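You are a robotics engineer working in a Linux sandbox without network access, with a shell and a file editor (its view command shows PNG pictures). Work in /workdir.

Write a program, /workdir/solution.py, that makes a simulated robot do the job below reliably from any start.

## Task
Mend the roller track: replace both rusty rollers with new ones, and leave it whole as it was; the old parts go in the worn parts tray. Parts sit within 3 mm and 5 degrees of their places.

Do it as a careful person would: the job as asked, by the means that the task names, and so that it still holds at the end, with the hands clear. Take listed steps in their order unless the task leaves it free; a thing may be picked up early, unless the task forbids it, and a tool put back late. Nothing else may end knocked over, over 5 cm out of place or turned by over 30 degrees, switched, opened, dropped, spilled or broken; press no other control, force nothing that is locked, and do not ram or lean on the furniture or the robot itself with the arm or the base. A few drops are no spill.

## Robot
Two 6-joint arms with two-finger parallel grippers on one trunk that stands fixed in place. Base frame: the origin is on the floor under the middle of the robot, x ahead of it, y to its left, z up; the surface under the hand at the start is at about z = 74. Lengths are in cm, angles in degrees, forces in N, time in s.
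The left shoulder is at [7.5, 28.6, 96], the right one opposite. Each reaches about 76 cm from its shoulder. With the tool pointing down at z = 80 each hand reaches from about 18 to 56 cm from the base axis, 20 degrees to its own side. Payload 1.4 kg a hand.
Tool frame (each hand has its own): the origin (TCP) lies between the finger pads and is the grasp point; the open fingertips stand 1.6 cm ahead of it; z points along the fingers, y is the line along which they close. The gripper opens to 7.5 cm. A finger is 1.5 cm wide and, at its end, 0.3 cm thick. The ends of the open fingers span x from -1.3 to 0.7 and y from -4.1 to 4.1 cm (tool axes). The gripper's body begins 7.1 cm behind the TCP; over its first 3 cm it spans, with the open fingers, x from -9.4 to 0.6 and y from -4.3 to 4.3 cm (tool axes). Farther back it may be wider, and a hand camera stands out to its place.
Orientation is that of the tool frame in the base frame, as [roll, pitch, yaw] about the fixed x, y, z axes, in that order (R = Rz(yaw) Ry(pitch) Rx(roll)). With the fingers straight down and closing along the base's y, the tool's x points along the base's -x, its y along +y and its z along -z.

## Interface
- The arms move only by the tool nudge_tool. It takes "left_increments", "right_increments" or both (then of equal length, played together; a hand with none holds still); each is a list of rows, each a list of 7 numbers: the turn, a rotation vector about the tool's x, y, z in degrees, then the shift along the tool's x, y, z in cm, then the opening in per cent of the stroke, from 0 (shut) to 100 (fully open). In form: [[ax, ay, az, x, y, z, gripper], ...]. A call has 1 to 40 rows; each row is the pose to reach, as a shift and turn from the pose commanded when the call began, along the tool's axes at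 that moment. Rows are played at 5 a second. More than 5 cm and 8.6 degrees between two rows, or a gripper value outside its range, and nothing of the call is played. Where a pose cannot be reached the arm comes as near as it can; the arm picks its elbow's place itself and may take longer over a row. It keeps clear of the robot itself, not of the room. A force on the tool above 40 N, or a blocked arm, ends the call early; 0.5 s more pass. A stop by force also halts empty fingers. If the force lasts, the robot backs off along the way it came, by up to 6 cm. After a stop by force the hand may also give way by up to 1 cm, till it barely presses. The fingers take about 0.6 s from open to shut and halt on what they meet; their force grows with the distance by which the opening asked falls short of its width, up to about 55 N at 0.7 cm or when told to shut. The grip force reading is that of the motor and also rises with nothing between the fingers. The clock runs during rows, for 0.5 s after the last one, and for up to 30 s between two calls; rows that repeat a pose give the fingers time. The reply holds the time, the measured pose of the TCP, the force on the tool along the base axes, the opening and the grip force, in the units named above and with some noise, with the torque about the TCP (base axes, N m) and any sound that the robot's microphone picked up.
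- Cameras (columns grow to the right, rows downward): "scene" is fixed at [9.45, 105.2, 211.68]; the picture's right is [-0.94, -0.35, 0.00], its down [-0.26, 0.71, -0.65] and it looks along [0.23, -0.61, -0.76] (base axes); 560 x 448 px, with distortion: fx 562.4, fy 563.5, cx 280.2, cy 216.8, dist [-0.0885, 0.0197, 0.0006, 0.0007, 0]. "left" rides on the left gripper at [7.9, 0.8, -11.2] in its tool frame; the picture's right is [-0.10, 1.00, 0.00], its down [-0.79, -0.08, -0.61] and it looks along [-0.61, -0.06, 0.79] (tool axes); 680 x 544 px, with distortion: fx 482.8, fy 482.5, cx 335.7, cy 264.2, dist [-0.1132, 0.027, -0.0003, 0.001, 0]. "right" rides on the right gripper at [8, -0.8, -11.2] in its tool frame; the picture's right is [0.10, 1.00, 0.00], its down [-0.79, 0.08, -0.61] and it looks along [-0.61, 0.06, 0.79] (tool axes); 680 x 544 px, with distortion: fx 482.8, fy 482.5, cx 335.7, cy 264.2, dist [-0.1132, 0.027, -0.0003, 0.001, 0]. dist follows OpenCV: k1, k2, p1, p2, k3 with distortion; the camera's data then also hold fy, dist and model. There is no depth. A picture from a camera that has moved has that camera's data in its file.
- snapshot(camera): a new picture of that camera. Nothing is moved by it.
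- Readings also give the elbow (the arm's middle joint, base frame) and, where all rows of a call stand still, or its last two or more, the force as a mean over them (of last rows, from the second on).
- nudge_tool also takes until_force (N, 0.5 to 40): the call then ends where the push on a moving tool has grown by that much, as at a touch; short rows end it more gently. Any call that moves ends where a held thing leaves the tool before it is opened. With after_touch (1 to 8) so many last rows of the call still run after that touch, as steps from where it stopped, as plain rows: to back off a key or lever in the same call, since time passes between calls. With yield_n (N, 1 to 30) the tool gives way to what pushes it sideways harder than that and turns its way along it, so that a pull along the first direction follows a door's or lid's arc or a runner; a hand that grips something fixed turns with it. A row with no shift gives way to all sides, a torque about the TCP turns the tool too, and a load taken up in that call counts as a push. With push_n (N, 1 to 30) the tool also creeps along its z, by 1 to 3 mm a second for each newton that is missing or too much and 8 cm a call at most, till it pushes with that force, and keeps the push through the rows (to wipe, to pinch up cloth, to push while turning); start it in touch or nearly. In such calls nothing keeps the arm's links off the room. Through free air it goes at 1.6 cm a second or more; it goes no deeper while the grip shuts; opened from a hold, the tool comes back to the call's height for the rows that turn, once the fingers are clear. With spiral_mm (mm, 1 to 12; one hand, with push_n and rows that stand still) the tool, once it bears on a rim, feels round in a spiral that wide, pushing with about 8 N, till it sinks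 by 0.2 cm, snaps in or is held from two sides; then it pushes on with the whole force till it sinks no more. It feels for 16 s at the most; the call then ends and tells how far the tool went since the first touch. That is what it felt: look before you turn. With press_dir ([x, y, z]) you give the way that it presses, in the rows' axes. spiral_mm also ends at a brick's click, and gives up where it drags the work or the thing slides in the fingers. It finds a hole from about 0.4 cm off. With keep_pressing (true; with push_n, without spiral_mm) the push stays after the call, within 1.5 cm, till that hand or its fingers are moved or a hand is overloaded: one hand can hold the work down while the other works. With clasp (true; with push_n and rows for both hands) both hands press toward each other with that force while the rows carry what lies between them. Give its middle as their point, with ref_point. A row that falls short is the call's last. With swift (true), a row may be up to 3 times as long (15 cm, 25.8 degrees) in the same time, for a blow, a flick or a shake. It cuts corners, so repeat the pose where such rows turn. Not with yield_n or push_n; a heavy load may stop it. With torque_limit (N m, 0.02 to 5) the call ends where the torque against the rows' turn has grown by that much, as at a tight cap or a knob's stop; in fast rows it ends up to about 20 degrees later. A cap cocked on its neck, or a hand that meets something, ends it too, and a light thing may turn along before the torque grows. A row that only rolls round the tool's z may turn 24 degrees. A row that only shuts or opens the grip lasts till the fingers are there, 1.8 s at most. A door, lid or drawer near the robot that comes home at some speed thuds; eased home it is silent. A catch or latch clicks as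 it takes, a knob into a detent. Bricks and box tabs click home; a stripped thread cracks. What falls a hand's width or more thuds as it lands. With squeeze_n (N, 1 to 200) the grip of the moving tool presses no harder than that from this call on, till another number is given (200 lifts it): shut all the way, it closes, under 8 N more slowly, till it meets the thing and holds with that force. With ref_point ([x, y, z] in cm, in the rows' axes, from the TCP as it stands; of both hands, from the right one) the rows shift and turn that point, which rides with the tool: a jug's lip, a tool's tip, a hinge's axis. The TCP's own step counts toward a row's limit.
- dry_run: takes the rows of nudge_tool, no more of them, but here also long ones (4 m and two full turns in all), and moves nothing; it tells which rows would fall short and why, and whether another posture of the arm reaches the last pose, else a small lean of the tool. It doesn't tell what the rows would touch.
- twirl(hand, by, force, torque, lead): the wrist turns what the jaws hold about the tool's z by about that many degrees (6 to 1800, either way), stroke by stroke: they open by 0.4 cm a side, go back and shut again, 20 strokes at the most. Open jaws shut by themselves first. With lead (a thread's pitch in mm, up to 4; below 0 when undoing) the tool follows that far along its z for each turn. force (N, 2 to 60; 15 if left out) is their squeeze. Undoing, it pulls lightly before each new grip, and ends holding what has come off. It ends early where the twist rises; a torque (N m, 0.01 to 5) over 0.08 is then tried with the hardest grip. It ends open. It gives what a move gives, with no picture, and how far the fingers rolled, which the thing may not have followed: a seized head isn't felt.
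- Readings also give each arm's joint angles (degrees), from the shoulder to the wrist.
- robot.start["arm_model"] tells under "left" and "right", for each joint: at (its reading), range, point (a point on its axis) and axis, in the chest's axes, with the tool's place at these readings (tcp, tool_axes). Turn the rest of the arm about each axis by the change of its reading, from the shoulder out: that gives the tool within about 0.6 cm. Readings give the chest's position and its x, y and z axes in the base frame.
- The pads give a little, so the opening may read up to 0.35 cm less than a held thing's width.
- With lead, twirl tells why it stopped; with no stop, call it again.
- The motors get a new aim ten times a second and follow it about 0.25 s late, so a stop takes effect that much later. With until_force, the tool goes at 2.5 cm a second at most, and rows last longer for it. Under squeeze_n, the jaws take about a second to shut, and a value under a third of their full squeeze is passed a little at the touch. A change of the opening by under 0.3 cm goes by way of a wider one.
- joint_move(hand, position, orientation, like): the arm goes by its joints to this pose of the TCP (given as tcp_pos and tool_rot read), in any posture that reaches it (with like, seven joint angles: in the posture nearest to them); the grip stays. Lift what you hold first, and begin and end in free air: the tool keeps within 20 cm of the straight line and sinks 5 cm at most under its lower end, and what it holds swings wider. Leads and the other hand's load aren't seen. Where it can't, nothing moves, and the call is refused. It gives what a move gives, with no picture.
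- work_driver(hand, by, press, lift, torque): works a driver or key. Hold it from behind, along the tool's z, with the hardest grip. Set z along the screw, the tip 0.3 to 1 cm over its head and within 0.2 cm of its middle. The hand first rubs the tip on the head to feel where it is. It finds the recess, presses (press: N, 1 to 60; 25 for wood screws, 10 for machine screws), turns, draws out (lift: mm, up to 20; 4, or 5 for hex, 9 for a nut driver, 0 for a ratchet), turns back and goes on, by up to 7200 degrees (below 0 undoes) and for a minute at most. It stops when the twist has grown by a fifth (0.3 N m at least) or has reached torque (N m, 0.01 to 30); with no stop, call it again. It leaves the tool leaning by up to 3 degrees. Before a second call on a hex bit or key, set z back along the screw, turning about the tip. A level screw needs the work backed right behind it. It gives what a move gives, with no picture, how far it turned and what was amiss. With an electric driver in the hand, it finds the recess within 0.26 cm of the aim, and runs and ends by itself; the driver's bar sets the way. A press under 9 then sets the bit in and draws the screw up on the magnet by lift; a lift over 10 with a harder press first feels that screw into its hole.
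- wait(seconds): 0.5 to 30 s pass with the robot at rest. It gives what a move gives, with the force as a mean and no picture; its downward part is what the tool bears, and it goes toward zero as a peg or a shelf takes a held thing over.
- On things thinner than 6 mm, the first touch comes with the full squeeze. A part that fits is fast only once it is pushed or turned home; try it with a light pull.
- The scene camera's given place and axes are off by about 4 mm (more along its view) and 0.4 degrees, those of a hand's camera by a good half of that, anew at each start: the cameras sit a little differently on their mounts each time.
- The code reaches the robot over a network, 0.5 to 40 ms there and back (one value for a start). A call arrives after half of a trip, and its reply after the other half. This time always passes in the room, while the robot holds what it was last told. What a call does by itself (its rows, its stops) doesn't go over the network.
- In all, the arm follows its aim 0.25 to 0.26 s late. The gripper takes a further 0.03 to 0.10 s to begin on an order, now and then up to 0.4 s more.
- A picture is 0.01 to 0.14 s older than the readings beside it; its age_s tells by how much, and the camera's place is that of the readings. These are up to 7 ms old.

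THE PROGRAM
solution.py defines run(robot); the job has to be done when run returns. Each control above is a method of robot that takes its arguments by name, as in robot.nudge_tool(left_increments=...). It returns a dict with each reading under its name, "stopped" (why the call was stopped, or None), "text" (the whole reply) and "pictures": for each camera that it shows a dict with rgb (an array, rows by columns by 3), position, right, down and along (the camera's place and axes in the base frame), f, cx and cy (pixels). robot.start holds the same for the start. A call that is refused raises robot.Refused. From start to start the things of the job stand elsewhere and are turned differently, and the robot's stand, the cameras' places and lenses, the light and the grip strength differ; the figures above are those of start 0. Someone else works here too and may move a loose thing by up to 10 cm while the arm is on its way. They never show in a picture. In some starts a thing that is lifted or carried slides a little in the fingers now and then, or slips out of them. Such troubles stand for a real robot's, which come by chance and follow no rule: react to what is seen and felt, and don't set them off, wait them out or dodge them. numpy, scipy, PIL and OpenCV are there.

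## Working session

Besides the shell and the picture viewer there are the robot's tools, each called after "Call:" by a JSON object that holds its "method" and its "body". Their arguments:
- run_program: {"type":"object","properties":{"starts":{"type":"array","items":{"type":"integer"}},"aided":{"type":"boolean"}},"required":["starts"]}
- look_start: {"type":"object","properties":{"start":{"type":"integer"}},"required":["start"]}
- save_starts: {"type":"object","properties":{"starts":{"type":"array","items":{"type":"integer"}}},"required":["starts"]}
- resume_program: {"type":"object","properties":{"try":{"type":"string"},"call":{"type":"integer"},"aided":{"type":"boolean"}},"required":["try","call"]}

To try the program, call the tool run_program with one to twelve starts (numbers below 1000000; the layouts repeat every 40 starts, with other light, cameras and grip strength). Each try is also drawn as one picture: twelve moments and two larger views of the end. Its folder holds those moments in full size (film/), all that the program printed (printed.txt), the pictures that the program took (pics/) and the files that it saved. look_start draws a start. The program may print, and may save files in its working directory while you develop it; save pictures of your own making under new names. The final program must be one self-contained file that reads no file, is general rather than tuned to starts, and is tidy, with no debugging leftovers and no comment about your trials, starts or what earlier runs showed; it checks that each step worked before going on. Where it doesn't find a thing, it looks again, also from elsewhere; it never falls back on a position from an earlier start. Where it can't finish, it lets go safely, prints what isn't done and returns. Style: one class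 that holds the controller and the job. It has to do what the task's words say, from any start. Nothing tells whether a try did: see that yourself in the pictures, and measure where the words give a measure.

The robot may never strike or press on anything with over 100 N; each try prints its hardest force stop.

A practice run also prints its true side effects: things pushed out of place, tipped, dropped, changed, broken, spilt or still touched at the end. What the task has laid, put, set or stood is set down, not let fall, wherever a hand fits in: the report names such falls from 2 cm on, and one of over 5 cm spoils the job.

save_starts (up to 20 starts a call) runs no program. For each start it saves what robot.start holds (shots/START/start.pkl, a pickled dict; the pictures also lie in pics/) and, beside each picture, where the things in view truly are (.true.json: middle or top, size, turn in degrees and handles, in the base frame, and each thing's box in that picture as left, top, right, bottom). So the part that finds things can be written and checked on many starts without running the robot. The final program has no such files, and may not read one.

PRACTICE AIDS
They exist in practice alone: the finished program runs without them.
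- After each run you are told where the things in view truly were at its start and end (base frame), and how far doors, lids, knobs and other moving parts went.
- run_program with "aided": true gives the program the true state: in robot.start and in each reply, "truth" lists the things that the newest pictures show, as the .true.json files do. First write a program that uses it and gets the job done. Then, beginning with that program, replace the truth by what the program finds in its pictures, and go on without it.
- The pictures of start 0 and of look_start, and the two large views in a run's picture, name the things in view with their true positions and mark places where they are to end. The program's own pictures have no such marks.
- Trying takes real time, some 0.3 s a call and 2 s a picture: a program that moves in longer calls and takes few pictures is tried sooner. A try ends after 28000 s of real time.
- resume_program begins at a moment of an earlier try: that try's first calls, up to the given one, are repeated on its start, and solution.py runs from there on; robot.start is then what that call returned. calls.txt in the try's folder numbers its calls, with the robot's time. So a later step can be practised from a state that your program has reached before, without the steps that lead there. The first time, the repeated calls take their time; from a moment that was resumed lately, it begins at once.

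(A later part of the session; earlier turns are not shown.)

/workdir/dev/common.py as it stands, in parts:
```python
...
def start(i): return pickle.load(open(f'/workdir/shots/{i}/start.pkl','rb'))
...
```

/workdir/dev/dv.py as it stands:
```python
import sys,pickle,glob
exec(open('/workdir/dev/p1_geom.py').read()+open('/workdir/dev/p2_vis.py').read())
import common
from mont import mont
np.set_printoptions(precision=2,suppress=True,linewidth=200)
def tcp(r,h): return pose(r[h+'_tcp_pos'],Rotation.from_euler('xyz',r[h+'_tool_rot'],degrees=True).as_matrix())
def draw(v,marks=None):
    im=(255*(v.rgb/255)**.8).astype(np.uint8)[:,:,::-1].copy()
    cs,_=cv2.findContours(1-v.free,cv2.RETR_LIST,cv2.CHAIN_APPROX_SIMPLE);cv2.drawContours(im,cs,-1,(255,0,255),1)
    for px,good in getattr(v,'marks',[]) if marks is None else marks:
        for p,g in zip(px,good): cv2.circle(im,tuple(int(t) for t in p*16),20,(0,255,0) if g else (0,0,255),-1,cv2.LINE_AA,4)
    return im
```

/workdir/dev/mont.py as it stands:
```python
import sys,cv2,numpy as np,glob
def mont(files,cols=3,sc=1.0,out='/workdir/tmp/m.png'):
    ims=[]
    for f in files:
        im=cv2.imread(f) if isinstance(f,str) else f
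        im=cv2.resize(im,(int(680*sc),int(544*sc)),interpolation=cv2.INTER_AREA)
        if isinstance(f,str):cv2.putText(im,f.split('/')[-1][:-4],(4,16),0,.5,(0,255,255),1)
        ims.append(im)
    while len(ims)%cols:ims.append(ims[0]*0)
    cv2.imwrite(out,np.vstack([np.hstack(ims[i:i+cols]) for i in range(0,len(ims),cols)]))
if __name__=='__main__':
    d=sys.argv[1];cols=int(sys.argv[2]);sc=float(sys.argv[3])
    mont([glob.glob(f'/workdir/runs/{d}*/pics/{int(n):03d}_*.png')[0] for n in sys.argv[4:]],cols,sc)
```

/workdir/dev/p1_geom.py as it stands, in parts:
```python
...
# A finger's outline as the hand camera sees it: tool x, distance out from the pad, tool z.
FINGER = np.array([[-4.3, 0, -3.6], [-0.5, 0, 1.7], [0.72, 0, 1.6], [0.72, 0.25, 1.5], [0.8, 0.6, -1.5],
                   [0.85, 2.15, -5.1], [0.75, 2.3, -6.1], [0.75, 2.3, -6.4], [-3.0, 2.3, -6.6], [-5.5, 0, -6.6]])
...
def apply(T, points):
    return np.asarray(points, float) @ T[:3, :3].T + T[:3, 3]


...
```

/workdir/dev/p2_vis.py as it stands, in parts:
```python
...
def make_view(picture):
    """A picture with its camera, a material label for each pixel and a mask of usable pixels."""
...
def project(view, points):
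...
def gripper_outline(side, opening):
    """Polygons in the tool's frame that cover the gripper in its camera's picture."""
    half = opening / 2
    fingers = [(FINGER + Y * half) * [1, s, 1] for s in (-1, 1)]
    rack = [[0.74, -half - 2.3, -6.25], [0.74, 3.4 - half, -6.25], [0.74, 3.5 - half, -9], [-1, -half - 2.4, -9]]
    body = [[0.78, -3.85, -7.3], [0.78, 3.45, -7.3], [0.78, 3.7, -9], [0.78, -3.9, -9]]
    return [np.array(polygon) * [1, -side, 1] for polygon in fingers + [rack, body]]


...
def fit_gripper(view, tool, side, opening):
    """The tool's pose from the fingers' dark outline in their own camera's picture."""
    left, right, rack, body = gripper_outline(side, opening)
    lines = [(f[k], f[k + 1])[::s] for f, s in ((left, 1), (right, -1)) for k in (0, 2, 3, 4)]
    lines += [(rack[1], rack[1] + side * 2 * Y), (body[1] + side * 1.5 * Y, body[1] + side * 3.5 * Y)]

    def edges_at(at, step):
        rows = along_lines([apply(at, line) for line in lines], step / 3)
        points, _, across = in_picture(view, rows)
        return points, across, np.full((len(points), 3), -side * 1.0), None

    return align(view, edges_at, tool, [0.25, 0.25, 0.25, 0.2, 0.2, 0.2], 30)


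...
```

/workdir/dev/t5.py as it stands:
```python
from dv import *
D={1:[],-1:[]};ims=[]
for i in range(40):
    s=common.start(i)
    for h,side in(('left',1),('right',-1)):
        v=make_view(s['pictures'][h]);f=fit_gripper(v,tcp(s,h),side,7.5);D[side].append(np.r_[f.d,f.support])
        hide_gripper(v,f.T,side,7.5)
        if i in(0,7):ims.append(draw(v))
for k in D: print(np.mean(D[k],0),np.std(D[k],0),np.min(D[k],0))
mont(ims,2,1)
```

```bash
cd /workdir; cat dev/vis.py dev/t1.py dev/calib.py dev/e2.py; cat shots/0/pics/000_scene.true.json | head -c 5000
```

```text
import numpy as np, cv2
from scipy.spatial.transform import Rotation

X, Y, Z = np.eye(3)
TABLE = 74.0
BENCH, TEAL, RUST, WOOD, RED, BLACK, STEEL, GREY, BLUE = range(9)
PAINT = np.array([[85, 105, 135], [80, 195, 190], [135, 78, 52], [185, 150, 105], [195, 65, 60],
                  [38, 38, 42], [170, 178, 190], [150, 160, 170], [20, 45, 105]], float)

def unit(v):
    return v / (np.linalg.norm(v, axis=-1, keepdims=True) + 1e-12)

def pose(p=(0, 0, 0), R=None):
    T = np.eye(4)
    T[:3, 3] = p
    if R is not None:
        T[:3, :3] = R
    return T

def turn(axis, degrees):
    return Rotation.from_rotvec(np.asarray(axis, float) * np.radians(degrees)).as_matrix()

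def inv(T):
    return pose(-T[:3, :3].T @ T[:3, 3], T[:3, :3].T)

def apply(T, P):
    return np.asarray(P, float) @ T[:3, :3].T + T[:3, 3]

def twist(d, about):
    R = Rotation.from_rotvec(d[3:]).as_matrix()
    return pose(d[:3] + about - R @ about, R)

def untwist(T, about):
    return np.r_[apply(T, about) - about, Rotation.from_matrix(T[:3, :3]).as_rotvec()]

def prism(outline, y0, y1, paint):
    """A convex outline in (x, z), counter-clockwise, drawn out along y."""
    a = np.array([[x, y0, z] for x, z in outline], float)
    b = a + Y * (y1 - y0)
    a1, b1 = np.roll(a, -1, 0), np.roll(b, -1, 0)
    normals = np.vstack([unit(np.cross(Y, a1 - a)), -Y, Y])
    planes = np.c_[normals, (normals * np.vstack([a, a[0], b[0]])).sum(1)]
    edges = np.concatenate([np.stack(e, 1) for e in ((a, a1), (b, b1), (a, b))])
    return dict(planes=planes, edges=edges, paint=paint)

def box(x0, x1, y0, y1, z0, z1, paint):
    return prism([(x0, z0), (x1, z0), (x1, z1), (x0, z1)], y0, y1, paint)

def rod(a, b, radius, paint):
    return dict(ends=np.array([a, b], float), radius=radius, paint=paint)

def placed(solids, T):
    out = []
    for s in solids:
        s = dict(s)
        if 'planes' in s:
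            n = s['planes'][:, :3] @ T[:3, :3].T
            s['planes'] = np.c_[n, s['planes'][:, 3] + n @ T[:3, 3]]
            s['edges'] = apply(T, s['edges'])
        else:
            s['ends'] = apply(T, s['ends'])
        out.append(s)
    return out

def cast(solids, eye, rays):
    """First solid on each ray: distance, paint and the upward part of its normal."""
    best = np.full(len(rays), 1e4)
    paint, up = np.full(len(rays), BENCH), np.ones(len(rays))
    rows = np.arange(len(rays))
    for s in solids:
        if 'planes' in s:
            n, d = s['planes'][:, :3], s['planes'][:, 3]
        else:
            a, b = s['ends']
            axis = unit(b - a)
            n, d = np.array([-axis, axis]), np.array([-axis @ a, axis @ b])
        slope = rays @ n.T + 1e-12
        t = (d - n @ eye) / slope
        near = np.where(slope < 0, t, -1e4)
        face = near.argmax(1)
        enter, leave, nz = near[rows, face], np.where(slope > 0, t, 1e4).min(1), n[face, 2]
        if 'ends' in s:
            o = eye - a - axis * ((eye - a) @ axis)
            r = rays - np.outer(rays @ axis, axis)
            rr, ro = (r * r).sum(1) + 1e-12, r @ o
            disc = ro ** 2 - rr * (o @ o - s['radius'] ** 2)
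            root = np.sqrt(np.maximum(disc, 0))
            t0, t1 = (-ro - root) / rr, np.where(disc > 0, (-ro + root) / rr, -1e4)
            nz = np.where(t0 > enter, (o[2] + t0 * r[:, 2]) / s['radius'], nz)
            enter, leave = np.maximum(enter, t0), np.minimum(leave, t1)
        hit = (enter < leave) & (enter > 0) & (enter < best)
        best[hit], paint[hit], up[hit] = enter[hit], s['paint'], nz[hit]
    return best, paint, up

def outline(solids, eye, step):
    """Points along the solids' edges and silhouettes, with their directions."""
    points, tangents, owner = [], [], []
    for k, s in enumerate(solids):
        if s.get('mute'):
            continue
        if 'planes' in s:
            lines = s['edges']
        else:
            a, b = s['ends']
            axis, r = unit(b - a), s['radius']
            o = eye - a - axis * ((eye - a) @ axis)
            e1 = unit(o)
            e2 = np.cross(axis, e1)
            c = min(r / np.linalg.norm(o), 1)
            lines = [s['ends'] + r * (c * e1 + side * np.sqrt(1 - c * c) * e2) for side in (-1, 1)]
            w = np.linspace(0, 2 * np.pi, max(10, int(9 * r / step)), endpoint=False)[:, None]
            for end in s['ends'][s.get('rims', [0, 1])]:
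                points.append(end + r * (np.cos(w) * e1 + np.sin(w) * e2))
                tangents.append(np.cos(w) * e2 - np.sin(w) * e1)
                owner += [k] * len(w)
        for a, b in lines:
            length = np.linalg.norm(b - a)
            if length > 0.6:
                n = int(np.ceil(length / step)) + (length < 3)
                points.append(a + np.outer((np.arange(n) + 0.5) / n, b - a))
                tangents.append(np.tile((b - a) / length, (n, 1)))
                owner += [k] * n
    return np.vstack(points), np.vstack(tangents), np.array(owner)

class View:
    def __init__(self, picture, hand=None, opening=7.5):
        self.rgb = picture['rgb'].astype(np.float32)
        self.size = np.array(self.rgb.shape[1::-1])
        self.f = np.array([picture['f'], picture.get('fy', picture['f'])])
        self.c = np.array([picture['cx'], picture['cy']])
        self.dist = np.array(picture.get('dist', np.zeros(5)), float)
        axes = np.array([picture[k] for k in ('right', 'down', 'along')], float).T
        self.read = pose(picture['position'], Rotation.from_matrix(axes).as_matrix())
        self.T = self.read.copy()
        smooth = cv2.GaussianBlur(self.rgb, (0, 0), 1.0)
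        log = np.log(smooth + 8)
        a, b = log[..., 0] - log[..., 1], log[..., 2] - log[..., 1]
        warm = (b < -0.12) & (b > -0.52) & (a > 0.07)
        self.label = np.zeros(a.shape, np.uint8)
        self.label[(a < -0.42) & (b < 0.22) & (b > -0.2)] = TEAL
        self.label[warm] = WOOD
        self.label[warm & (a > 0.12 - 0.55 * b)] = RUST
        self.label[(a > 0.5 - 1.2 * b) & (a > 0.5)] = RED
        self.label[(b > 0.42) & (a < -0.2)] = BLUE
        self.free = np.ones(a.shape, np.uint8)
        self.free[:4] = self.free[-4:] = self.free[:, :4] = self.free[:, -4:] = 0
        if hand: self.mask_hand(hand, opening)

    def mask_hand(self, hand, opening):
        k = (7.5 - opening) / 5.65
        m = np.zeros_like(self.free)
        for wide, shut in FINGERS:
            P = np.array(wide) * (1 - k) + np.array(shut) * k
            if hand == 'left': P[:, 0] = 2 * 335.7 - P[:, 0]
            cv2.fillPoly(m, [P.astype(np.int32)], 1)
        self.free[cv2.dilate(m, cv2.getStructuringElement(cv2.MORPH_ELLIPSE, (17, 17))) > 0] = 0

    def project(self, P, T=None):
        Q = apply(inv(self.T if T is None else T), P)
        xy = np.clip(Q[..., :2] / np.maximum(Q[..., 2:], 1e-3), -1.3, 1.3)
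        x, y = xy[..., 0], xy[..., 1]
        k1, k2, p1, p2, k3 = self.dist
        r2 = x * x + y * y
        g = 1 + r2 * (k1 + r2 * (k2 + r2 * k3))
        return np.stack([x * g + 2 * p1 * x * y + p2 * (r2 + 2 * x * x),
                         y * g + p1 * (r2 + 2 * y * y) + 2 * p2 * x * y], -1) * self.f + self.c

    def rays(self, pixels):
        K = np.array([[self.f[0], 0, self.c[0]], [0, self.f[1], self.c[1]], [0, 0, 1]])
        xy = cv2.undistortPoints(np.asarray(pixels, float).reshape(-1, 1, 2), K, self.dist)[:, 0]
        return unit(np.c_[xy, np.ones(len(xy))]) @ self.T[:3, :3].T

    def at(self, image, pixels):
        ij = np.clip(np.rint(pixels), 0, self.size - 1).astype(int)
        return image[ij[..., 1], ij[..., 0]]

    def edges(self, solids, others, reach, step):
        """The model's visible edge points, each with the picture's likely edges across it."""
        eye = self.T[:3, 3]
        P, tangent, owner = outline(solids, eye, step)
        px = self.project(P)
        along = self.project(P + 0.01 * tangent) - px
        keep = (self.at(self.free, px) > 0) & (np.linalg.norm(along, axis=1) > 0.012)
        P, px, along, owner = P[keep], px[keep], unit(along[keep]), owner[keep]
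        if len(P) < 5:
            return None
        across = along[:, ::-1] * [1, -1]
        scene = solids + others
        far = np.linalg.norm(P - eye, axis=1)
        keep = cast(scene, eye, unit(P - eye))[0] > far - 0.12
        sides = [cast(scene, eye, self.rays(px + s * 1.5 * across)) for s in (-1, 1)]
        keep &= np.minimum(sides[0][0], sides[1][0]) > far - 1.0
        colour = [PAINT[paint] * np.where(paint == STEEL, 1, 0.5 + 0.5 * np.clip(up, 0, 1))[:, None] for _, paint, up in sides]
        change = colour[1] - colour[0]
        keep &= np.linalg.norm(change, axis=1) > 22
        if keep.sum() < 5:
            return None
        P, px, along, across, change, owner = (v[keep] for v in (P, px, along, across, change, owner))
        paints = [side[1][keep] for side in sides]
        s = np.arange(-reach - 4, reach + 5)
        line = px[:, None] + s[None, :, None] * across[:, None]
        profile = sum(cv2.remap(self.rgb, (line + k * along[:, None]).astype(np.float32), None, cv2.INTER_LINEAR, borderMode=cv2.BORDER_REPLICATE)
                      for k in (-1.5, 0, 1.5)) / 3
        slope = cv2.filter2D(profile, -1, np.array([[-1, -2, 0, 2, 1]], np.float32) / 8)
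        size = np.linalg.norm(slope, axis=2)
        agree = (slope * unit(change)[:, None]).sum(2) / (size + 1e-6)
        label, free = self.at(self.label, line), self.at(self.free, line)
        mid = np.s_[:, 4:-4]
        score = np.clip((size[mid] - 1.5) / 6, 0, 1) * np.clip(agree[mid] * 2 + 0.2, 0, 1)
        score *= (size[mid] >= size[:, 3:-5]) & (size[mid] > size[:, 5:-3]) & (free[:, 2:-6] & free[:, 6:-2] > 0)
        for paint, seen in zip(paints, (label[:, 1:-7], label[:, 7:-1])):
            expect = np.where(np.isin(paint, (BLACK, STEEL, GREY)), BENCH, paint)[:, None]
            score *= np.where(seen == expect, 1, np.where(expect == BENCH, 0.15, 0.04))
        bend = size[:, 3:-5] - 2 * size[mid] + size[:, 5:-3]
        offset = s[4:-4] + 0.5 * (size[:, 3:-5] - size[:, 5:-3]) / np.minimum(bend, -1e-6)
        light = profile.mean(2) + 5
        offset += 0.47 * (light[:, 7:-1] - light[:, 1:-7]) / (light[:, 7:-1] + light[:, 1:-7])
        top = np.argsort(-score, axis=1)[:, :6]
        return P, px, across, np.take_along_axis(offset, top, 1), np.take_along_axis(score, top, 1), owner, paints

    def fit(self, solids, others, about, spread, reach=30, step=0.6):
        """The rigid motion of the solids that lays their edges on the picture's."""
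        prior = np.linalg.inv(spread) if np.ndim(spread) == 2 else np.diag(1 / np.square(spread))
        d = np.zeros(6)
        reaches = [r for r in (reach, 22, 12, 6) if r <= reach] + [4]
        for r in reaches:
            C = twist(d, about)
            found = self.edges(placed(solids, C), others, r, step * (1.7 if r > 12 else 1))
            if found is None:
                return None
            P, px, across, offset, score, owner, paints = found
            P0 = apply(inv(C), P)
            J = np.stack([((self.project(apply(twist(d + e * 1e-4, about), P0)) - px) * across).sum(1) / 1e-4 for e in np.eye(6)], 1)
            move = np.zeros(6)
            for width in np.geomspace(r / 1.6, max(r / 6, 0.6), 8):
                miss = offset - (J @ move)[:, None]
                w = score * np.exp(-0.5 * (miss / width) ** 2)
                w /= w.sum(1, keepdims=True) + 0.12
                weight = w.sum(1) / (max(width, 0.8) ** 2 * 4)
                target = (w * offset).sum(1) / (w.sum(1) + 1e-9)
                H = J.T @ (J * weight[:, None]) + prior
                move = np.linalg.solve(H, J.T @ (weight * target) - prior @ d)
            d = d + move
        res = target - J @ move
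        good = (w.sum(1) > 0.5) & (np.abs(res) < 1.3)
        self.last = dict(P=P, px=px, across=across, target=target, good=good, owner=owner, paints=paints, res=res, J=J)
        return dict(C=twist(d, about), d=d, cov=np.linalg.inv(H), support=good.mean(), count=int(good.sum()), rms=float(np.sqrt(np.mean(res[good] ** 2))) if good.any() else 9)

FINGERS = [
    ([(223, 192), (214, 190), (190, 222), (163, 250), (60, 338), (24, 386), (6, 410), (25, 470), (70, 544), (200, 544), (200, 400)],
     [(309, 198), (300, 197), (280, 228), (262, 256), (186, 350), (166, 402), (154, 434), (160, 470), (200, 544), (292, 544), (295, 405)]),
    ([(457, 210), (467, 212), (497, 260), (627, 386), (643, 415), (560, 520), (560, 544), (448, 544), (448, 232)],
     [(374, 204), (381, 204), (405, 256), (506, 380), (516, 413), (490, 470), (490, 544), (361, 544), (363, 250)]),
    ([(90, 395), (331, 416), (331, 466), (532, 470), (560, 544), (90, 544), (90, 448), (90, 440)],
     [(200, 402), (470, 424), (470, 466), (532, 470), (545, 544), (90, 544), (100, 448), (200, 448)]),
]

PITCH = 6.6
G = dict(bar_in=7.82, bar_out=9.9, bar_top=4.62, floor=3.4, slot=0.44, mouth=0.65, lip=4.4, rail_y=8.83, rail_w=0.93, rail_h=2.36, hole=0.365, hole_x=9.9, hole_y=0.0,
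         body=7.2, cap=7.32, r=2.0, axis=3.8, half=17.0, rail_half=16.97)

def rail_solids():
    h = G['rail_h'] / 2
    return [box(-G['rail_half'], G['rail_half'], -G['rail_w'], G['rail_w'], -h, h, TEAL)] + [
        dict(rod((x, 0, h - 0.01), (x, 0, h + 0.01), G['hole'], BLACK), rims=[1]) for x in (-G['hole_x'], G['hole_x'])]

def roller_solids(paint):
    return [rod(-G['body'] * Y, G['body'] * Y, G['r'], paint), dict(rod(-G['cap'] * Y, G['cap'] * Y, G['r'] - 0.05, BLACK), mute=True),
            dict(rod(-9.1 * Y, 9.1 * Y, 0.4, STEEL), mute=True)]

def frame_solids():
    out = []
    g = G
    for y0, y1 in ((-g['bar_out'], -g['bar_in']), (g['bar_in'], g['bar_out'])):
        out.append(box(-g['half'], g['half'], y0, y1, 0, g['floor'], GREY))
        for k in range(-3, 3):
            a, b = k * PITCH, (k + 1) * PITCH
            left = [(-g['half'], g['bar_top']), (-g['half'], g['floor'])] if k == -3 else [(a + g['mouth'], g['bar_top']), (a + g['slot'], g['lip']), (a + g['slot'], g['floor'])]
            right = [(g['half'], g['floor']), (g['half'], g['bar_top'])] if k == 2 else [(b - g['slot'], g['floor']), (b - g['slot'], g['lip']), (b - g['mouth'], g['bar_top'])]
            out.append(prism(left + right, y0, y1, GREY))
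    return out

def track_solids(rails=(-1, 1), rollers=(STEEL, RUST, STEEL, RUST, STEEL)):
    out = frame_solids()
    for s in rails:
        out += placed(rail_solids(), pose((0, s * G['rail_y'], G['bar_top'] + G['rail_h'] / 2)))
    for k, paint in enumerate(rollers):
        if paint is not None:
            out += placed(roller_solids(paint), pose(((k - 2) * PITCH, 0, G['axis'])))
    return out

def draw(v, sc=1):
    im = cv2.resize(v.rgb.astype(np.uint8)[:, :, ::-1], None, fx=sc, fy=sc).copy()
    cs, _ = cv2.findContours(1 - v.free, cv2.RETR_LIST, cv2.CHAIN_APPROX_SIMPLE)
    cv2.drawContours(im, [(c * sc).astype(np.int32) for c in cs], -1, (255, 0, 255), 1)
    L = v.last
    for p, g in zip(L['px'], L['good']):
        cv2.circle(im, tuple(int(t) for t in (p + .5) * sc * 16 - 8), 20, (0, 255, 0) if g else (0, 0, 255), -1, cv2.LINE_AA, 4)
    return im
import sys,time,pickle
from vis import *
import common
from mont import mont
np.set_printoptions(precision=2,suppress=True,linewidth=200)
def trackT(i):
    th=common.truth(i);f=common.one(th,'track frame')
    rs=[t['centre'] for t in th if 'roller' in t['name'] and t['name']!='roller rest' and t['centre'][2]>77.5]
    rs=np.array(sorted(rs,key=lambda c:-c[1]));d=(np.arange(len(rs))-(len(rs)-1)/2)@rs
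    return pose((*rs[:,:2].mean(0),74),turn(Z,np.degrees(np.arctan2(d[1],d[0]))))
def tcp(r,h): return pose(r[h+'_tcp_pos'],common.Rot.from_euler('xyz',r[h+'_tool_rot'],degrees=True).as_matrix())
if __name__=='__main__':
  run,i=sys.argv[1],int(sys.argv[2])
  log=pickle.load(open(f'/workdir/runs/{run}_start{i}/log.pkl','rb'));T=trackT(i);S=placed(track_solids(),T)
  ims=[];out=[]
  last={}
  for tag,r in log:
    r=last={**last,'pictures':{},**r}
    for h,p in r.get('pictures',{}).items():
        if h=='scene':continue
        v=View(p,h,r[h+'_grip_width']);t0=time.time();A=tcp(r,h)
        f=v.fit(S,[],A[:3,3],[.7,.7,.7,.07,.07,.07],reach=45)
        if f is None: print(h,'none');continue
        d=untwist(inv(f['C']),A[:3,3]);out.append((h,r,inv(f['C'])@v.read,f['support']))
        print(h[0],np.array(r[h+'_joint angles'])[[0,1,3,4,5,6]].round(0),'dp',d[:3],'dr',np.degrees(d[3:]),'tool',A[:3,:3].T@d[:3],np.degrees(A[:3,:3].T@d[3:]),'%.2f %d %.2f'%(f['support'],f['count'],f['rms']))
        ims.append(draw(v))
  mont([ims[k] for k in (0,3,5,10,12,25)],3,.9)
  pickle.dump(out,open(f'/workdir/tmp/fit_{run}_{i}.pkl','wb'))
from t1 import *
import vis
from scipy.spatial import cKDTree
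def views(run,i,only=None,skip=()):
    log=pickle.load(open(f'/workdir/runs/{run}_start{i}/log.pkl','rb'));last={};k=0
    for tag,r in log:
        r=last={**last,'pictures':{},**r}
        for h,p in r['pictures'].items():
            if h=='scene':continue
            k+=1
            if only is None or k in only: yield View(p,h,r[h+'_grip_width']),tcp(r,h)
data=[]
for run,i,only,rails in(('004',5,None,(-1,1)),('004',10,None,(-1,1)),('003',0,range(13,18),(1,))):
    T=trackT(i)
    for v,A in views(run,i,only):
        f=v.fit(placed(track_solids(rails),T),[],A[:3,3],[.7,.7,.7,.07,.07,.07],reach=45)
        if f and f['support']>.45:
            v.T=inv(T)@inv(f['C'])@v.T;data.append((v,rails))
print(len(data))
names=[k for k in G if k not in('hole_y','axis')]
for it in range(4):
    HH=np.eye(len(names)+1)/.3**2;bb=np.zeros(len(names)+1);sup=[]
    for v,rails in data:
        S=track_solids(rails);f=v.fit(S,[],np.zeros(3),[.5,.5,.5,.03,.03,.03],reach=6)
        v.T=inv(f['C'])@v.T;sup.append((f['support'],f['rms']))
        P,px,across,offset,score,owner,paints=v.edges(S,[],5,.6)
        w=score*np.exp(-.5*(offset/[3,2,1.3,1.0][it])**2);j=w.argmax(1);r=offset[np.arange(len(j)),j];w=w.max(1)*(8 if len(rails)==1 else 1)
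        P0=outline(S,v.T[:3,3],.6)[0];idx=cKDTree(P0).query(P)[1]
        Jg=[]
        for k in names:
            for eps in (1e-5,-1e-5):
                G[k]+=eps;P1=outline(track_solids(rails),v.T[:3,3],.6)[0];G[k]-=eps
                if len(P1)==len(P0):break
            Jg.append(((v.project(P1[idx])-px)*across).sum(1)/eps if len(P1)==len(P0) else 0*r)
        lum=lambda s:v.at(v.rgb,px+across*(r+s)[:,None]).mean(1)
        Jg.append(-(lum(3)-lum(-3))/(lum(3)+lum(-3)))
        Jg=np.array(Jg).T
        Jp=np.stack([((v.project(apply(twist(e*1e-4,np.zeros(3)),P))-px)*across).sum(1)/1e-4 for e in np.eye(6)],1)
        J=np.c_[Jp,Jg];H=J.T@(J*w[:,None]);b=J.T@(w*r);Ai=np.linalg.inv(H[:6,:6]+np.eye(6)*1e-3)
        HH+=H[6:,6:]-H[6:,:6]@Ai@H[:6,6:];bb+=b[6:]-H[6:,:6]@Ai@b[:6]
    d=np.linalg.solve(HH,bb)
    for k,x in zip(names,d):G[k]+=x
    print(np.mean(sup,0),{k:round(float(G[k]),3) for k in names},'bias',d[-1])
def run(robot):
    x=X(robot)
    c,u,n=track(robot.start)
    rng=np.random.default_rng(1)
    try:
      for h,o,sg in(('right','left',1),('left','right',-1)):
        x.move(o,[28,40*sg,100],down([-1,0]))
        for k in range(14):
            if k<7:
                p=c+u*rng.uniform(0,8)*sg+n*rng.uniform(-12,-4)+Z*rng.uniform(84,92);R=rot(Z,rng.uniform(-8,8))@down(-n,rng.uniform(0,25))
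            else:
                p=c+u*rng.uniform(4,14)*sg+n*rng.uniform(-9,-2)+Z*rng.uniform(84,92);R=rot(Z,rng.uniform(-8,8))@down(u*sg,rng.uniform(0,25))
            x.move(h,p,R,g=[100,100,55,25,0,100,100][k%7],hold=2);x.snap(h)
        p=c+u*5*sg-n*7+Z*88;R=down(-n,10)
        x.move(h,p,R,g=100);x.snap(h)
        for d in (u,n,Z):
            for s in (1,-1):
                x.move(h,p+d*s*2.5);x.move(h,p);x.snap(h)
      x.snap('scene')
    finally:
        x.save()
{"time_s": 0.0, "things": [{"name": "track frame", "centre": [49.2, -9.3, 77.0], "size": [34.0, 19.8, 6.0], "yaw": -91.0, "tilt": 0, "foot_top_z": [74.0, 79.9], "box": [241, 156, 328, 253]}, {"name": "track roller", "centre": [49.5, 3.9, 77.8], "size": [4.0, 18.2, 4.0], "yaw": -91.0, "tilt": 0, "foot_top_z": [75.8, 79.8], "box": [251, 214, 299, 240]}, {"name": "track roller", "centre": [40.3, 25.2, 76.8], "size": [4.0, 18.2, 4.0], "yaw": -14.0, "tilt": 15, "foot_top_z": [74.3, 79.2], "box": [258, 270, 298, 317]}, {"name": "track roller", "centre": [49.2, -9.3, 77.8], "size": [4.0, 18.2, 4.0], "yaw": -91.0, "tilt": 0, "foot_top_z": [75.8, 79.8], "box": [267, 186, 312, 210]}, {"name": "track roller", "centre": [46.7, 23.6, 76.8], "size": [4.0, 18.2, 4.0], "yaw": -14.0, "tilt": 15, "foot_top_z": [74.3, 79.2], "box": [239, 260, 280, 305]}, {"name": "track roller", "centre": [48.9, -22.5, 77.8], "size": [4.0, 18.2, 4.0], "yaw": -91.0, "tilt": 0, "foot_top_z": [75.8, 79.8], "box": [283, 160, 322, 181]}, {"name": "guide rail", "centre": [40.3, -9.1, 79.8], "size": [34.0, 1.9, 2.4], "yaw": -91.0, "tilt": 0, "foot_top_z": [78.6, 81.0], "box": [295, 191, 325, 244]}, {"name": "guide rail", "centre": [58.0, -9.6, 79.8], "size": [34.0, 1.9, 2.4], "yaw": -91.0, "tilt": 0, "foot_top_z": [78.6, 81.0], "box": [241, 149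, 287, 226]}, {"name": "rusty roller", "centre": [49.4, -2.7, 77.8], "size": [4.0, 18.2, 4.0], "yaw": -91.0, "tilt": 0, "foot_top_z": [75.8, 79.8], "box": [259, 200, 306, 225]}, {"name": "rusty roller", "centre": [49.0, -15.9, 77.8], "size": [4.0, 18.2, 4.0], "yaw": -91.0, "tilt": 0, "foot_top_z": [75.8, 79.8], "box": [275, 173, 318, 195]}, {"name": "worn parts tray", "top": [45.9, -44.0, 74.4], "size": [16.4, 23.4], "yaw": -99.0}, {"name": "roller rest", "centre": [49.9, 22.7, 75.6], "size": [25.0, 19.0, 3.2], "yaw": -14.0, "tilt": 0, "foot_top_z": [74.0, 77.2], "box": [196, 235, 304, 326]}, {"name": "worn parts tray", "centre": [45.9, -44.0, 76.0], "size": [17.0, 24.0, 4.0], "yaw": -99.0, "tilt": 0, "foot_top_z": [74.0, 78.0], "box": [293, 110, 371, 157]}]}
```

View /workdir/start0/pics/000_right.png

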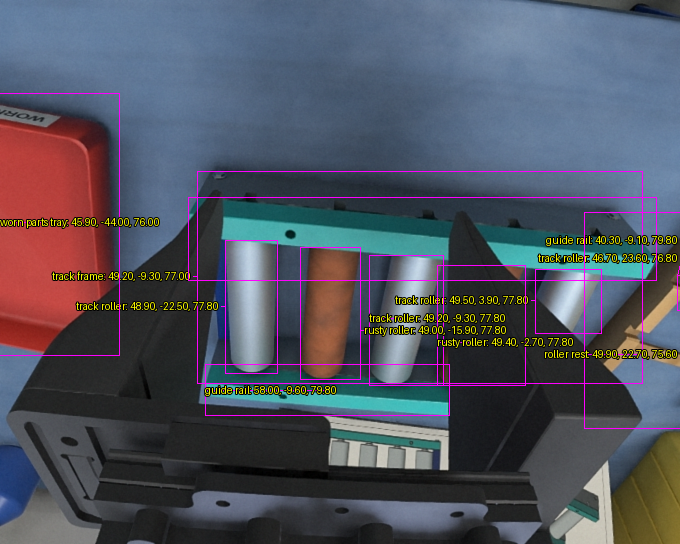

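View /workdir/start0/pics/000_scene.png

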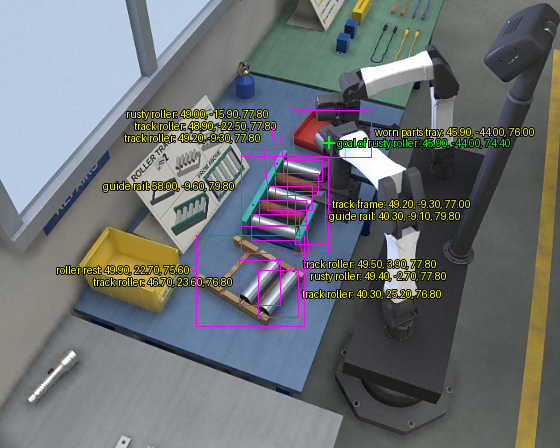

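```bash
cd /workdir/dev; python3 - <<'E'
import re
s=open('p2_vis.py').read()
s=s.replace("lines = [(f[k], f[k + 1])[::s] for f, s in ((left, 1), (right, -1)) for k in (0, 2, 3, 4)]","lines = [(f[k], f[k + 1])[::s] for f, s in ((left, -1), (right, 1)) for k in (0, 2, 3, 4)]")
open('p2_vis.py','w').write(s)
E
python3 t5.py
```

```text
[ 0.07  0.05 -0.16 -0.12  0.07  0.02  0.62] [0.22 0.17 0.22 0.27 0.12 0.08 0.13] [-0.4  -0.2  -0.61 -0.57 -0.11 -0.15  0.33]
[ 0.06 -0.05 -0.09  0.06  0.06 -0.01  0.6 ] [0.19 0.15 0.23 0.25 0.12 0.08 0.14] [-0.3  -0.31 -0.69 -0.47 -0.17 -0.14  0.32]
```

View /workdir/tmp/m.png

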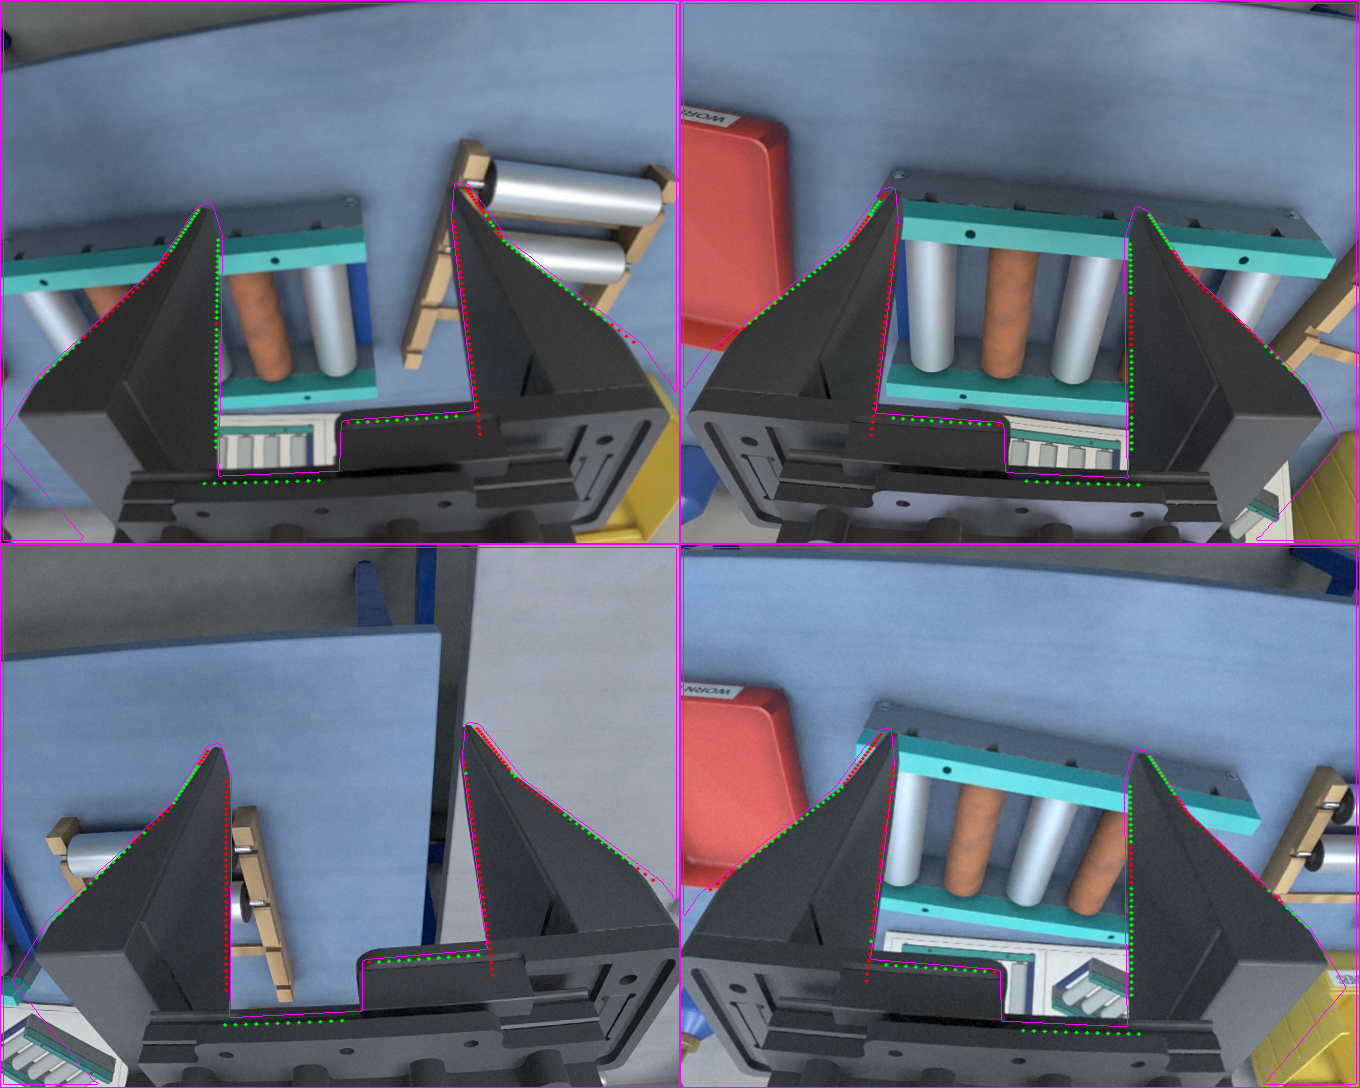

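```bash
cd /workdir/dev; cat > t6.py <<'E'
from dv import *
# median silhouette in undistorted, registered coordinates -> back-project to finger planes
acc={1:[],-1:[]}
for i in range(40):
    s=common.start(i)
    for h,side in(('left',1),('right',-1)):
        v=make_view(s['pictures'][h]);T=tcp(s,h)
        # plane x=0.75 of the tool, rows z, cols y
        yy,zz=np.meshgrid(np.arange(-7,7,.0125),np.arange(2.5,-8.5,-.0125))
        f=fit_gripper(v,T,side,7.5)
        P=np.stack([yy*0+.75,-side*yy,zz],-1)
        px=project(v,apply(f.T,P)).astype(np.float32)
        acc[side].append(cv2.remap(v.rgb.mean(2),px,None,cv2.INTER_LINEAR))
ims=[]
for side in(1,-1):
    m=np.mean(acc[side],0);im=cv2.cvtColor(np.clip(m*1.8,0,255).astype(np.uint8),cv2.COLOR_GRAY2BGR)
    for y in range(-7,8):cv2.line(im,(int((y+7)*80),0),(int((y+7)*80),880),(0,120,0),1);cv2.putText(im,str(y),(int((y+7)*80)+2,12),0,.4,(0,0,255))
    for z in range(-8,3):cv2.line(im,(0,int((2.5-z)*80)),(1120,int((2.5-z)*80)),(0,120,0),1);cv2.putText(im,str(z),(2,int((2.5-z)*80)-2),0,.4,(0,0,255))
    ims.append(im)
    if side==-1:
      for z in (1.5,1.3,1,.5,0,-.5,-1,-1.5,-2,-3,-4,-5,-5.5,-6):
        r=cv2.GaussianBlur(m,(0,0),1)[int((2.5-z)*80)];g=np.gradient(r);y=np.arange(-7,7,.0125)
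        def pk(a,b,s):
            k=np.where((y>a)&(y<b))[0];return y[k[np.argmax(s*g[k])]]
        print(z,'%.2f %.2f %.2f %.2f'%(pk(-6.9,-3.8,-1),pk(-4.1,-3.3,1),pk(3.3,4.1,-1),pk(3.8,6.9,1)))
cv2.imwrite('/workdir/tmp/m.png',ims[1])
E
python3 t6.py
```

```text
1.5 -3.94 -3.56 3.56 3.96
1.3 -3.96 -3.40 3.65 3.98
1 -3.99 -3.62 3.58 3.99
0.5 -4.07 -3.50 3.40 4.08
0 -4.16 -3.37 3.78 4.16
-0.5 -4.25 -3.31 3.70 4.25
-1 -4.34 -3.74 3.83 4.34
-1.5 -4.44 -3.77 3.86 4.45
-2 -4.65 -3.80 3.89 4.68
-3 -5.07 -3.86 3.95 5.10
-4 -5.49 -3.92 4.01 5.53
-5 -5.89 -3.99 4.08 5.95
-5.5 -5.96 -3.60 3.76 6.14
-6 -5.77 -3.74 3.73 6.16
```

View /workdir/tmp/m.png

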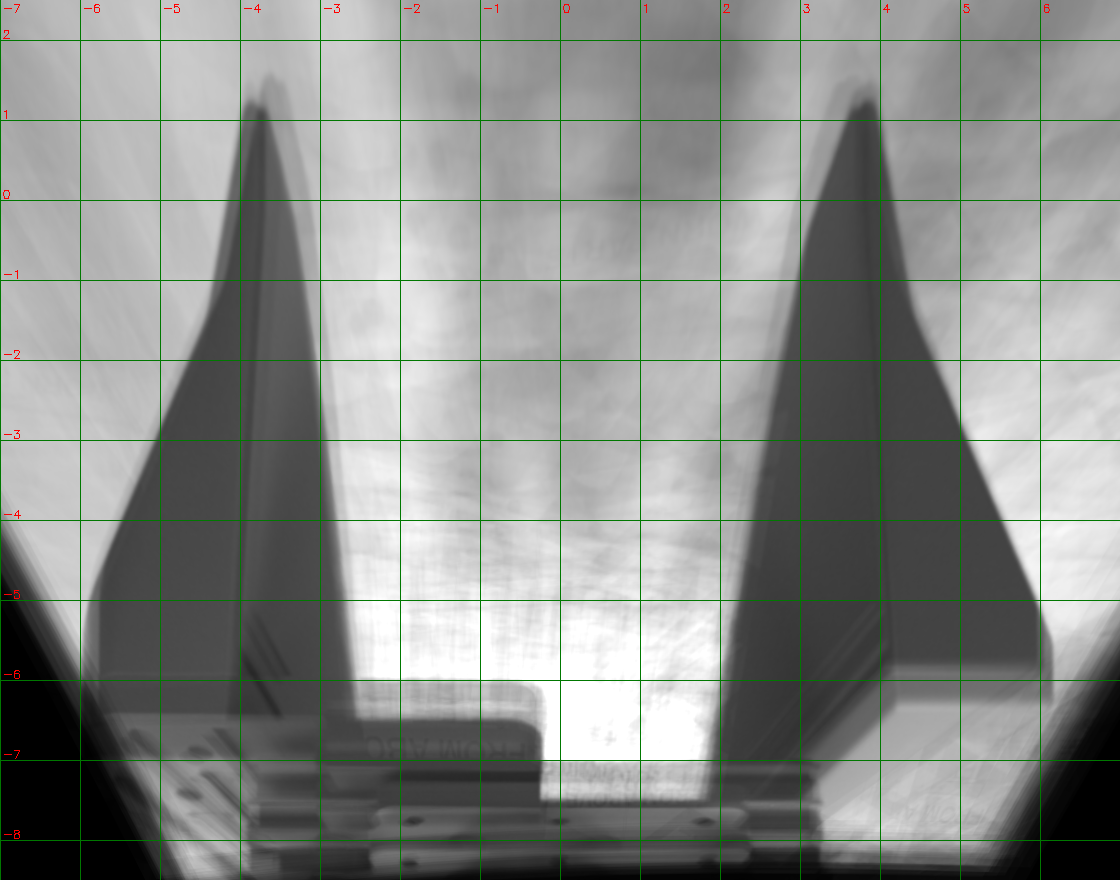

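```bash
cd /workdir/dev; python3 - <<'E'
s=open('p2_vis.py').read()
s=s.replace("lines += [(rack[1], rack[1] + side * 2 * Y), (body[1] + side * 1.5 * Y, body[1] + side * 3.5 * Y)]","lines += [(rack[1] + side * 2 * Y, rack[1]), (body[1] + side * 3.5 * Y, body[1] + side * 1.8 * Y)]")
open('p2_vis.py','w').write(s)
E
python3 t5.py; python3 t6.py
```

```text
[ 0.05  0.03 -0.16 -0.04  0.06 -0.01  0.57] [0.22 0.17 0.18 0.11 0.05 0.06 0.06] [-0.42 -0.28 -0.54 -0.29 -0.05 -0.14  0.42]
[ 0.05 -0.04 -0.08  0.05  0.06  0.01  0.56] [0.2  0.14 0.23 0.08 0.06 0.05 0.05] [-0.4  -0.29 -0.48 -0.09 -0.04 -0.1   0.47]
1.5 -3.92 -3.34 3.80 6.05
1.3 -3.91 -3.62 3.63 3.94
1 -3.97 -3.56 3.53 3.99
0.5 -4.06 -3.45 3.34 4.08
0 -4.15 -3.32 3.75 4.15
-0.5 -4.24 -3.67 3.78 4.24
-1 -4.32 -3.71 3.80 4.34
-1.5 -4.47 -3.75 3.84 4.49
-2 -4.69 -3.77 3.88 4.70
-3 -5.10 -3.84 3.94 5.13
-4 -5.52 -3.90 4.00 5.55
-5 -5.89 -3.96 4.06 5.98
-5.5 -5.92 -3.89 3.96 6.11
-6 -5.92 -3.61 3.54 6.11
```

View /workdir/tmp/m.png

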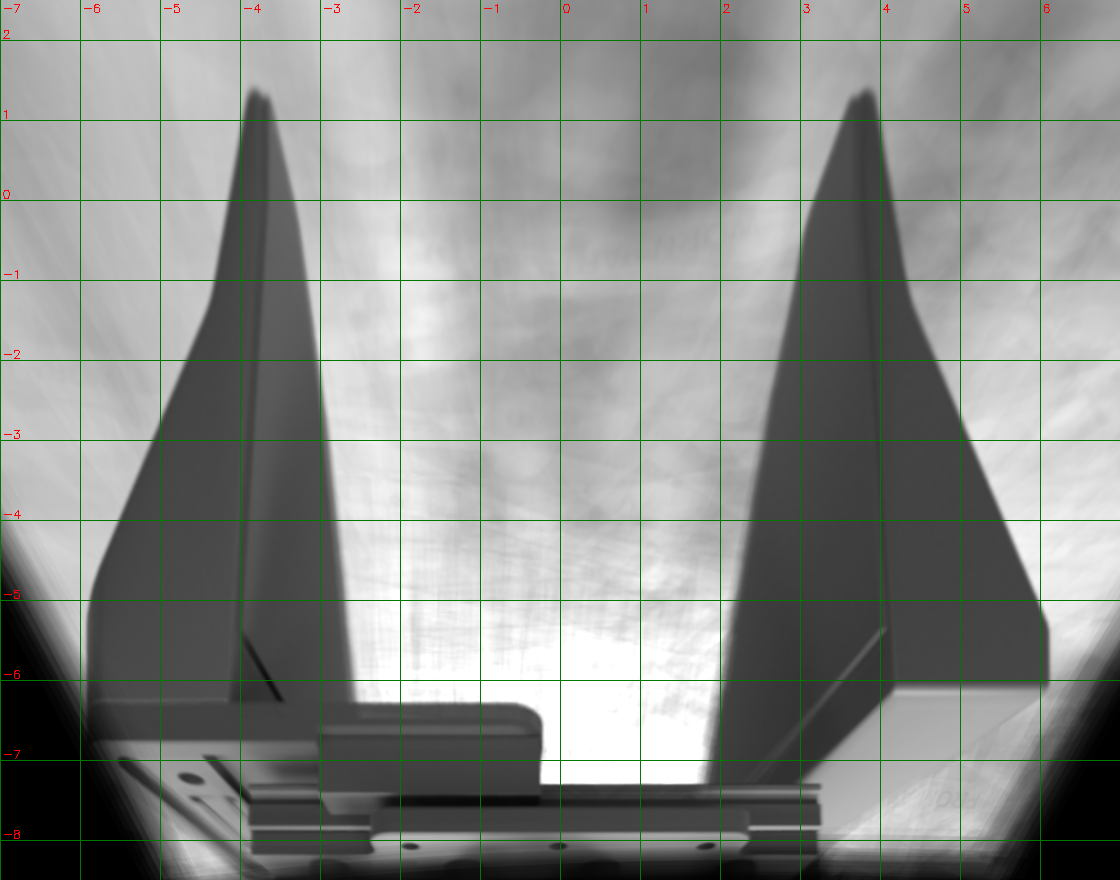

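```bash
cd /workdir/dev; python3 - <<'E'
s=open('p1_geom.py').read()
a=s.index("FINGER = ");b=s.index("\n\n",a)
s=s[:a]+"""FINGER = np.array([[-4.25, 0, -3.45], [-0.55, 0, 1.7], [0.8, 0, 1.4], [0.8, 0.18, 1.2], [0.8, 0.61, -1.35],
                   [0.8, 2.18, -5.1], [0.8, 2.35, -5.6], [0.8, 2.35, -6.4], [-3.0, 2.3, -6.6], [-5.5, 0, -6.6]])"""+s[b:]
open('p1_geom.py','w').write(s)
s=open('p2_vis.py').read()
s=s.replace("rack = [[0.74, -half - 2.3, -6.25], [0.74, 3.4 - half, -6.25], [0.74, 3.5 - half, -9], [-1, -half - 2.4, -9]]","rack = [[0.8, -half - 2.2, -6.37], [0.8, 3.45 - half, -6.37], [0.8, 3.5 - half, -9], [-1, -half - 2.4, -9]]")
s=s.replace("body = [[0.78, -3.85, -7.3], [0.78, 3.45, -7.3], [0.78, 3.7, -9], [0.78, -3.9, -9]]","body = [[0.8, -3.85, -7.4], [0.8, 3.3, -7.4], [0.8, 3.7, -9], [0.8, -3.9, -9]]")
s=s.replace("for k in (0, 2, 3, 4)]","for k in (0, 3, 4)]")
s=s.replace("(rack[1] + side * 2 * Y, rack[1])","(rack[1] + side * 2 * Y, rack[1] + side * 0.4 * Y)")
open('p2_vis.py','w').write(s)
E
python3 t5.py; cat e3.py | head -30; cat /workdir/runs/003_start0/printed.txt | head -60 | cut -c1-260
```

```text
[ 0.02  0.02 -0.06 -0.01  0.01  0.    0.87] [0.23 0.18 0.21 0.12 0.07 0.06 0.11] [-0.46 -0.29 -0.61 -0.38 -0.18 -0.12  0.37]
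[ 0.02 -0.04  0.    0.05 -0.   -0.02  0.89] [0.2  0.14 0.23 0.11 0.07 0.06 0.03] [-0.43 -0.28 -0.39 -0.17 -0.14 -0.16  0.82]
def run(robot):
    x=X(robot);h='right';K=Kin(robot.start['arm_model'][h])
    c,u,n=track(robot.start);rec=[]
    try:
        x.move('left',[28,40,100],down([-1,0]))
        for p,R in (([30,-15,90],down([0,-1])),([48,-5,90],down([-1,0],20))):
            x.move(h,p,R)
            q0,e=K.ik(*x.cmd[h],q=np.array(x.last[h+'_joint angles'])[K.k])
            seq=[3]+list(np.arange(2.5,-2.6,-.25))+list(np.arange(-2,2.1,.25))
            for a in seq:
                q=q0+a*np.array([1,1,1,1,1,1]);r=x.move(h,*K.fk(q),hold=1)
                qm,e=K.ik(*x.pose(h),q=q,n=5)
                print('%5.2f'%a,np.round(np.array(r[h+'_joint angles'])[K.k]-q,1),np.round(np.array(r[h+'_joint angles'])[K.k]-q0,1),r[h+'_ft_force'],r['t'])
    finally:
        x.save()
<class 'list'> [{'name': 'track frame', 'centre': [49.2, -9.3, 77.0], 'size': [34.0, 19.8, 6.0], 'yaw': -91.0, 'tilt': 0, 'foot_top_z': [74.0, 79.9]}, {'name': 'track roller', 'centre': [49.5, 3.9, 77.8], 'size': [4.0, 18.2, 4.0], 'yaw': -91.0, 'tilt': 0, 'foo
left t 3.2 cmd [ 28.  35. 100.] err [-0.12  0.01  0.11] rerr [ 0.6 -0.2  0.1] F [-1.5, -0.4, -1.0] T [-0.01, 0.02, 0.01] w 7.5 0.0 None []
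t: 3.2
left_tcp_pos: [27.88, 35.01, 100.11]
left_tool_rot: [179.4, 0.7, -180.0]
left_ft_force: [-1.5, -0.4, -1.0]
left_torque: [-0.01, 0.02, 0.01]
left_grip_width: 7.5
left_finger_force: 0.0
left_joint angles: [-10.5, -1.5, 0.0, 101.2, 79.6, 90.5, -10.5]
left_elbow: [7.31, 30.2, 122.4]
right_tcp_pos: [29.62, -15.55, 97.26]
right_tool_rot: [179.5, 0.2, 179.9]
right_ft_force: [-0.7, 0.1, -0.3]
right_torque: [-0.02, -0.03, 0.0]
right_grip_width: 7.5
right_finger_force: 0.1
right_joint angles: [27.1, 9.0, 0.0, 96.5, 74.1, 89.7, 27.2]
right_elbow: [11.5, -27.21, 122.09]
left joints allow a turn about the tool's z of: [110.0, -140.0]
chest position: [-0.01, -0.01, 95.98]
chest axes: [[1.0, 0.0, 0.0], [0.0, 1.0, 0.0], [0.0, 0.0, 1.0]]
right t 6.5 cmd [40.35 -9.15 92.  ] err [ 0.03 -0.2   0.3 ] rerr [ 0.4 -0.3 -0.5] F [-0.6, -0.3, -0.3] T [-0.02, 0.01, -0.03] w 7.5 0.0 None []
t: 6.5
left_tcp_pos: [27.89, 35.02, 100.11]
left_tool_rot: [179.4, 0.7, -179.9]
left_ft_force: [-2.4, -0.6, -0.7]
left_torque: [0.05, -0.02, 0.03]
left_grip_width: 7.5
left_finger_force: 0.1
left_joint angles: [-10.5, -1.5, 0.0, 101.1, 79.6, 90.5, -10.5]
left_elbow: [7.31, 30.2, 122.4]
right_tcp_pos: [40.38, -9.35, 92.3]
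right_tool_rot: [-179.7, 0.4, -91.5]
right_ft_force: [-0.6, -0.3, -0.3]
right_torque: [-0.02, 0.01, -0.03]
right_grip_width: 7.5
right_finger_force: 0.0
right_joint angles: [36.0, 35.3, 0.0, 71.2, 73.0, 89.9, -52.5]
right_elbow: [20.01, -19.9, 117.6]
right joints allow a turn about the tool's z of: [180.0, -60.0]
chest position: [-0.01, -0.01, 95.98]
chest axes: [[1.0, 0.0, 0.0], [0.0, 1.0, 0.0], [0.0, 0.0, 1.0]]
taken dict_keys(['stopped', 'text', 'taken', 'truth', 'pictures'])
right t 7.9 cmd [40.35 -9.15 85.  ] err [ 0.11 -0.03  0.57] rerr [ 0.4 -0.4 -0.4] F [0.7, -0.2, -0.3] T [-0.02, 0.02, 0.02] w 7.5 0.0 None []
right t 9.7 cmd [40.35 -9.15 80.8 ] err [0.16 0.05 0.65] rerr [ 0.3 -0.5 -0.3] F [-0.1, 0.7, 1.5] T [0.04, 0.0, -0.02] w 4.09 0.1 None []
right t 11.5 cmd [40.35 -9.15 80.8 ] err [-0.17 -0.05  0.64] rerr [0.  0.2 0.3] F [-0.3, 0.3, 3.4] T [0.08, -0.16, 0.11] w 1.85 55.3 None []
t: 11.5
left_tcp_pos: [27.9, 35.02, 100.13]
left_tool_rot: [179.4, 0.7, -179.9]
left_ft_force: [-0.8, -0.3, -1.3]
left_mean force: [-0.94, -0.46, -0.49]
left_torque: [0.05, 0.01, 0.01]
left_grip_width: 7.5
left_finger_force: 0.0
left_joint angles: [-10.5, -1.5, 0.0, 101.1, 79.6, 90.5, -10.5]
left_elbow: [7.31, 30.2, 122.4]
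right_tcp_pos: [40.18, -9.2, 81.44]
right_tool_rot: [179.8, 0.0, -90.7]
right_ft_force: [-0.3, 0.3, 3.4]
```

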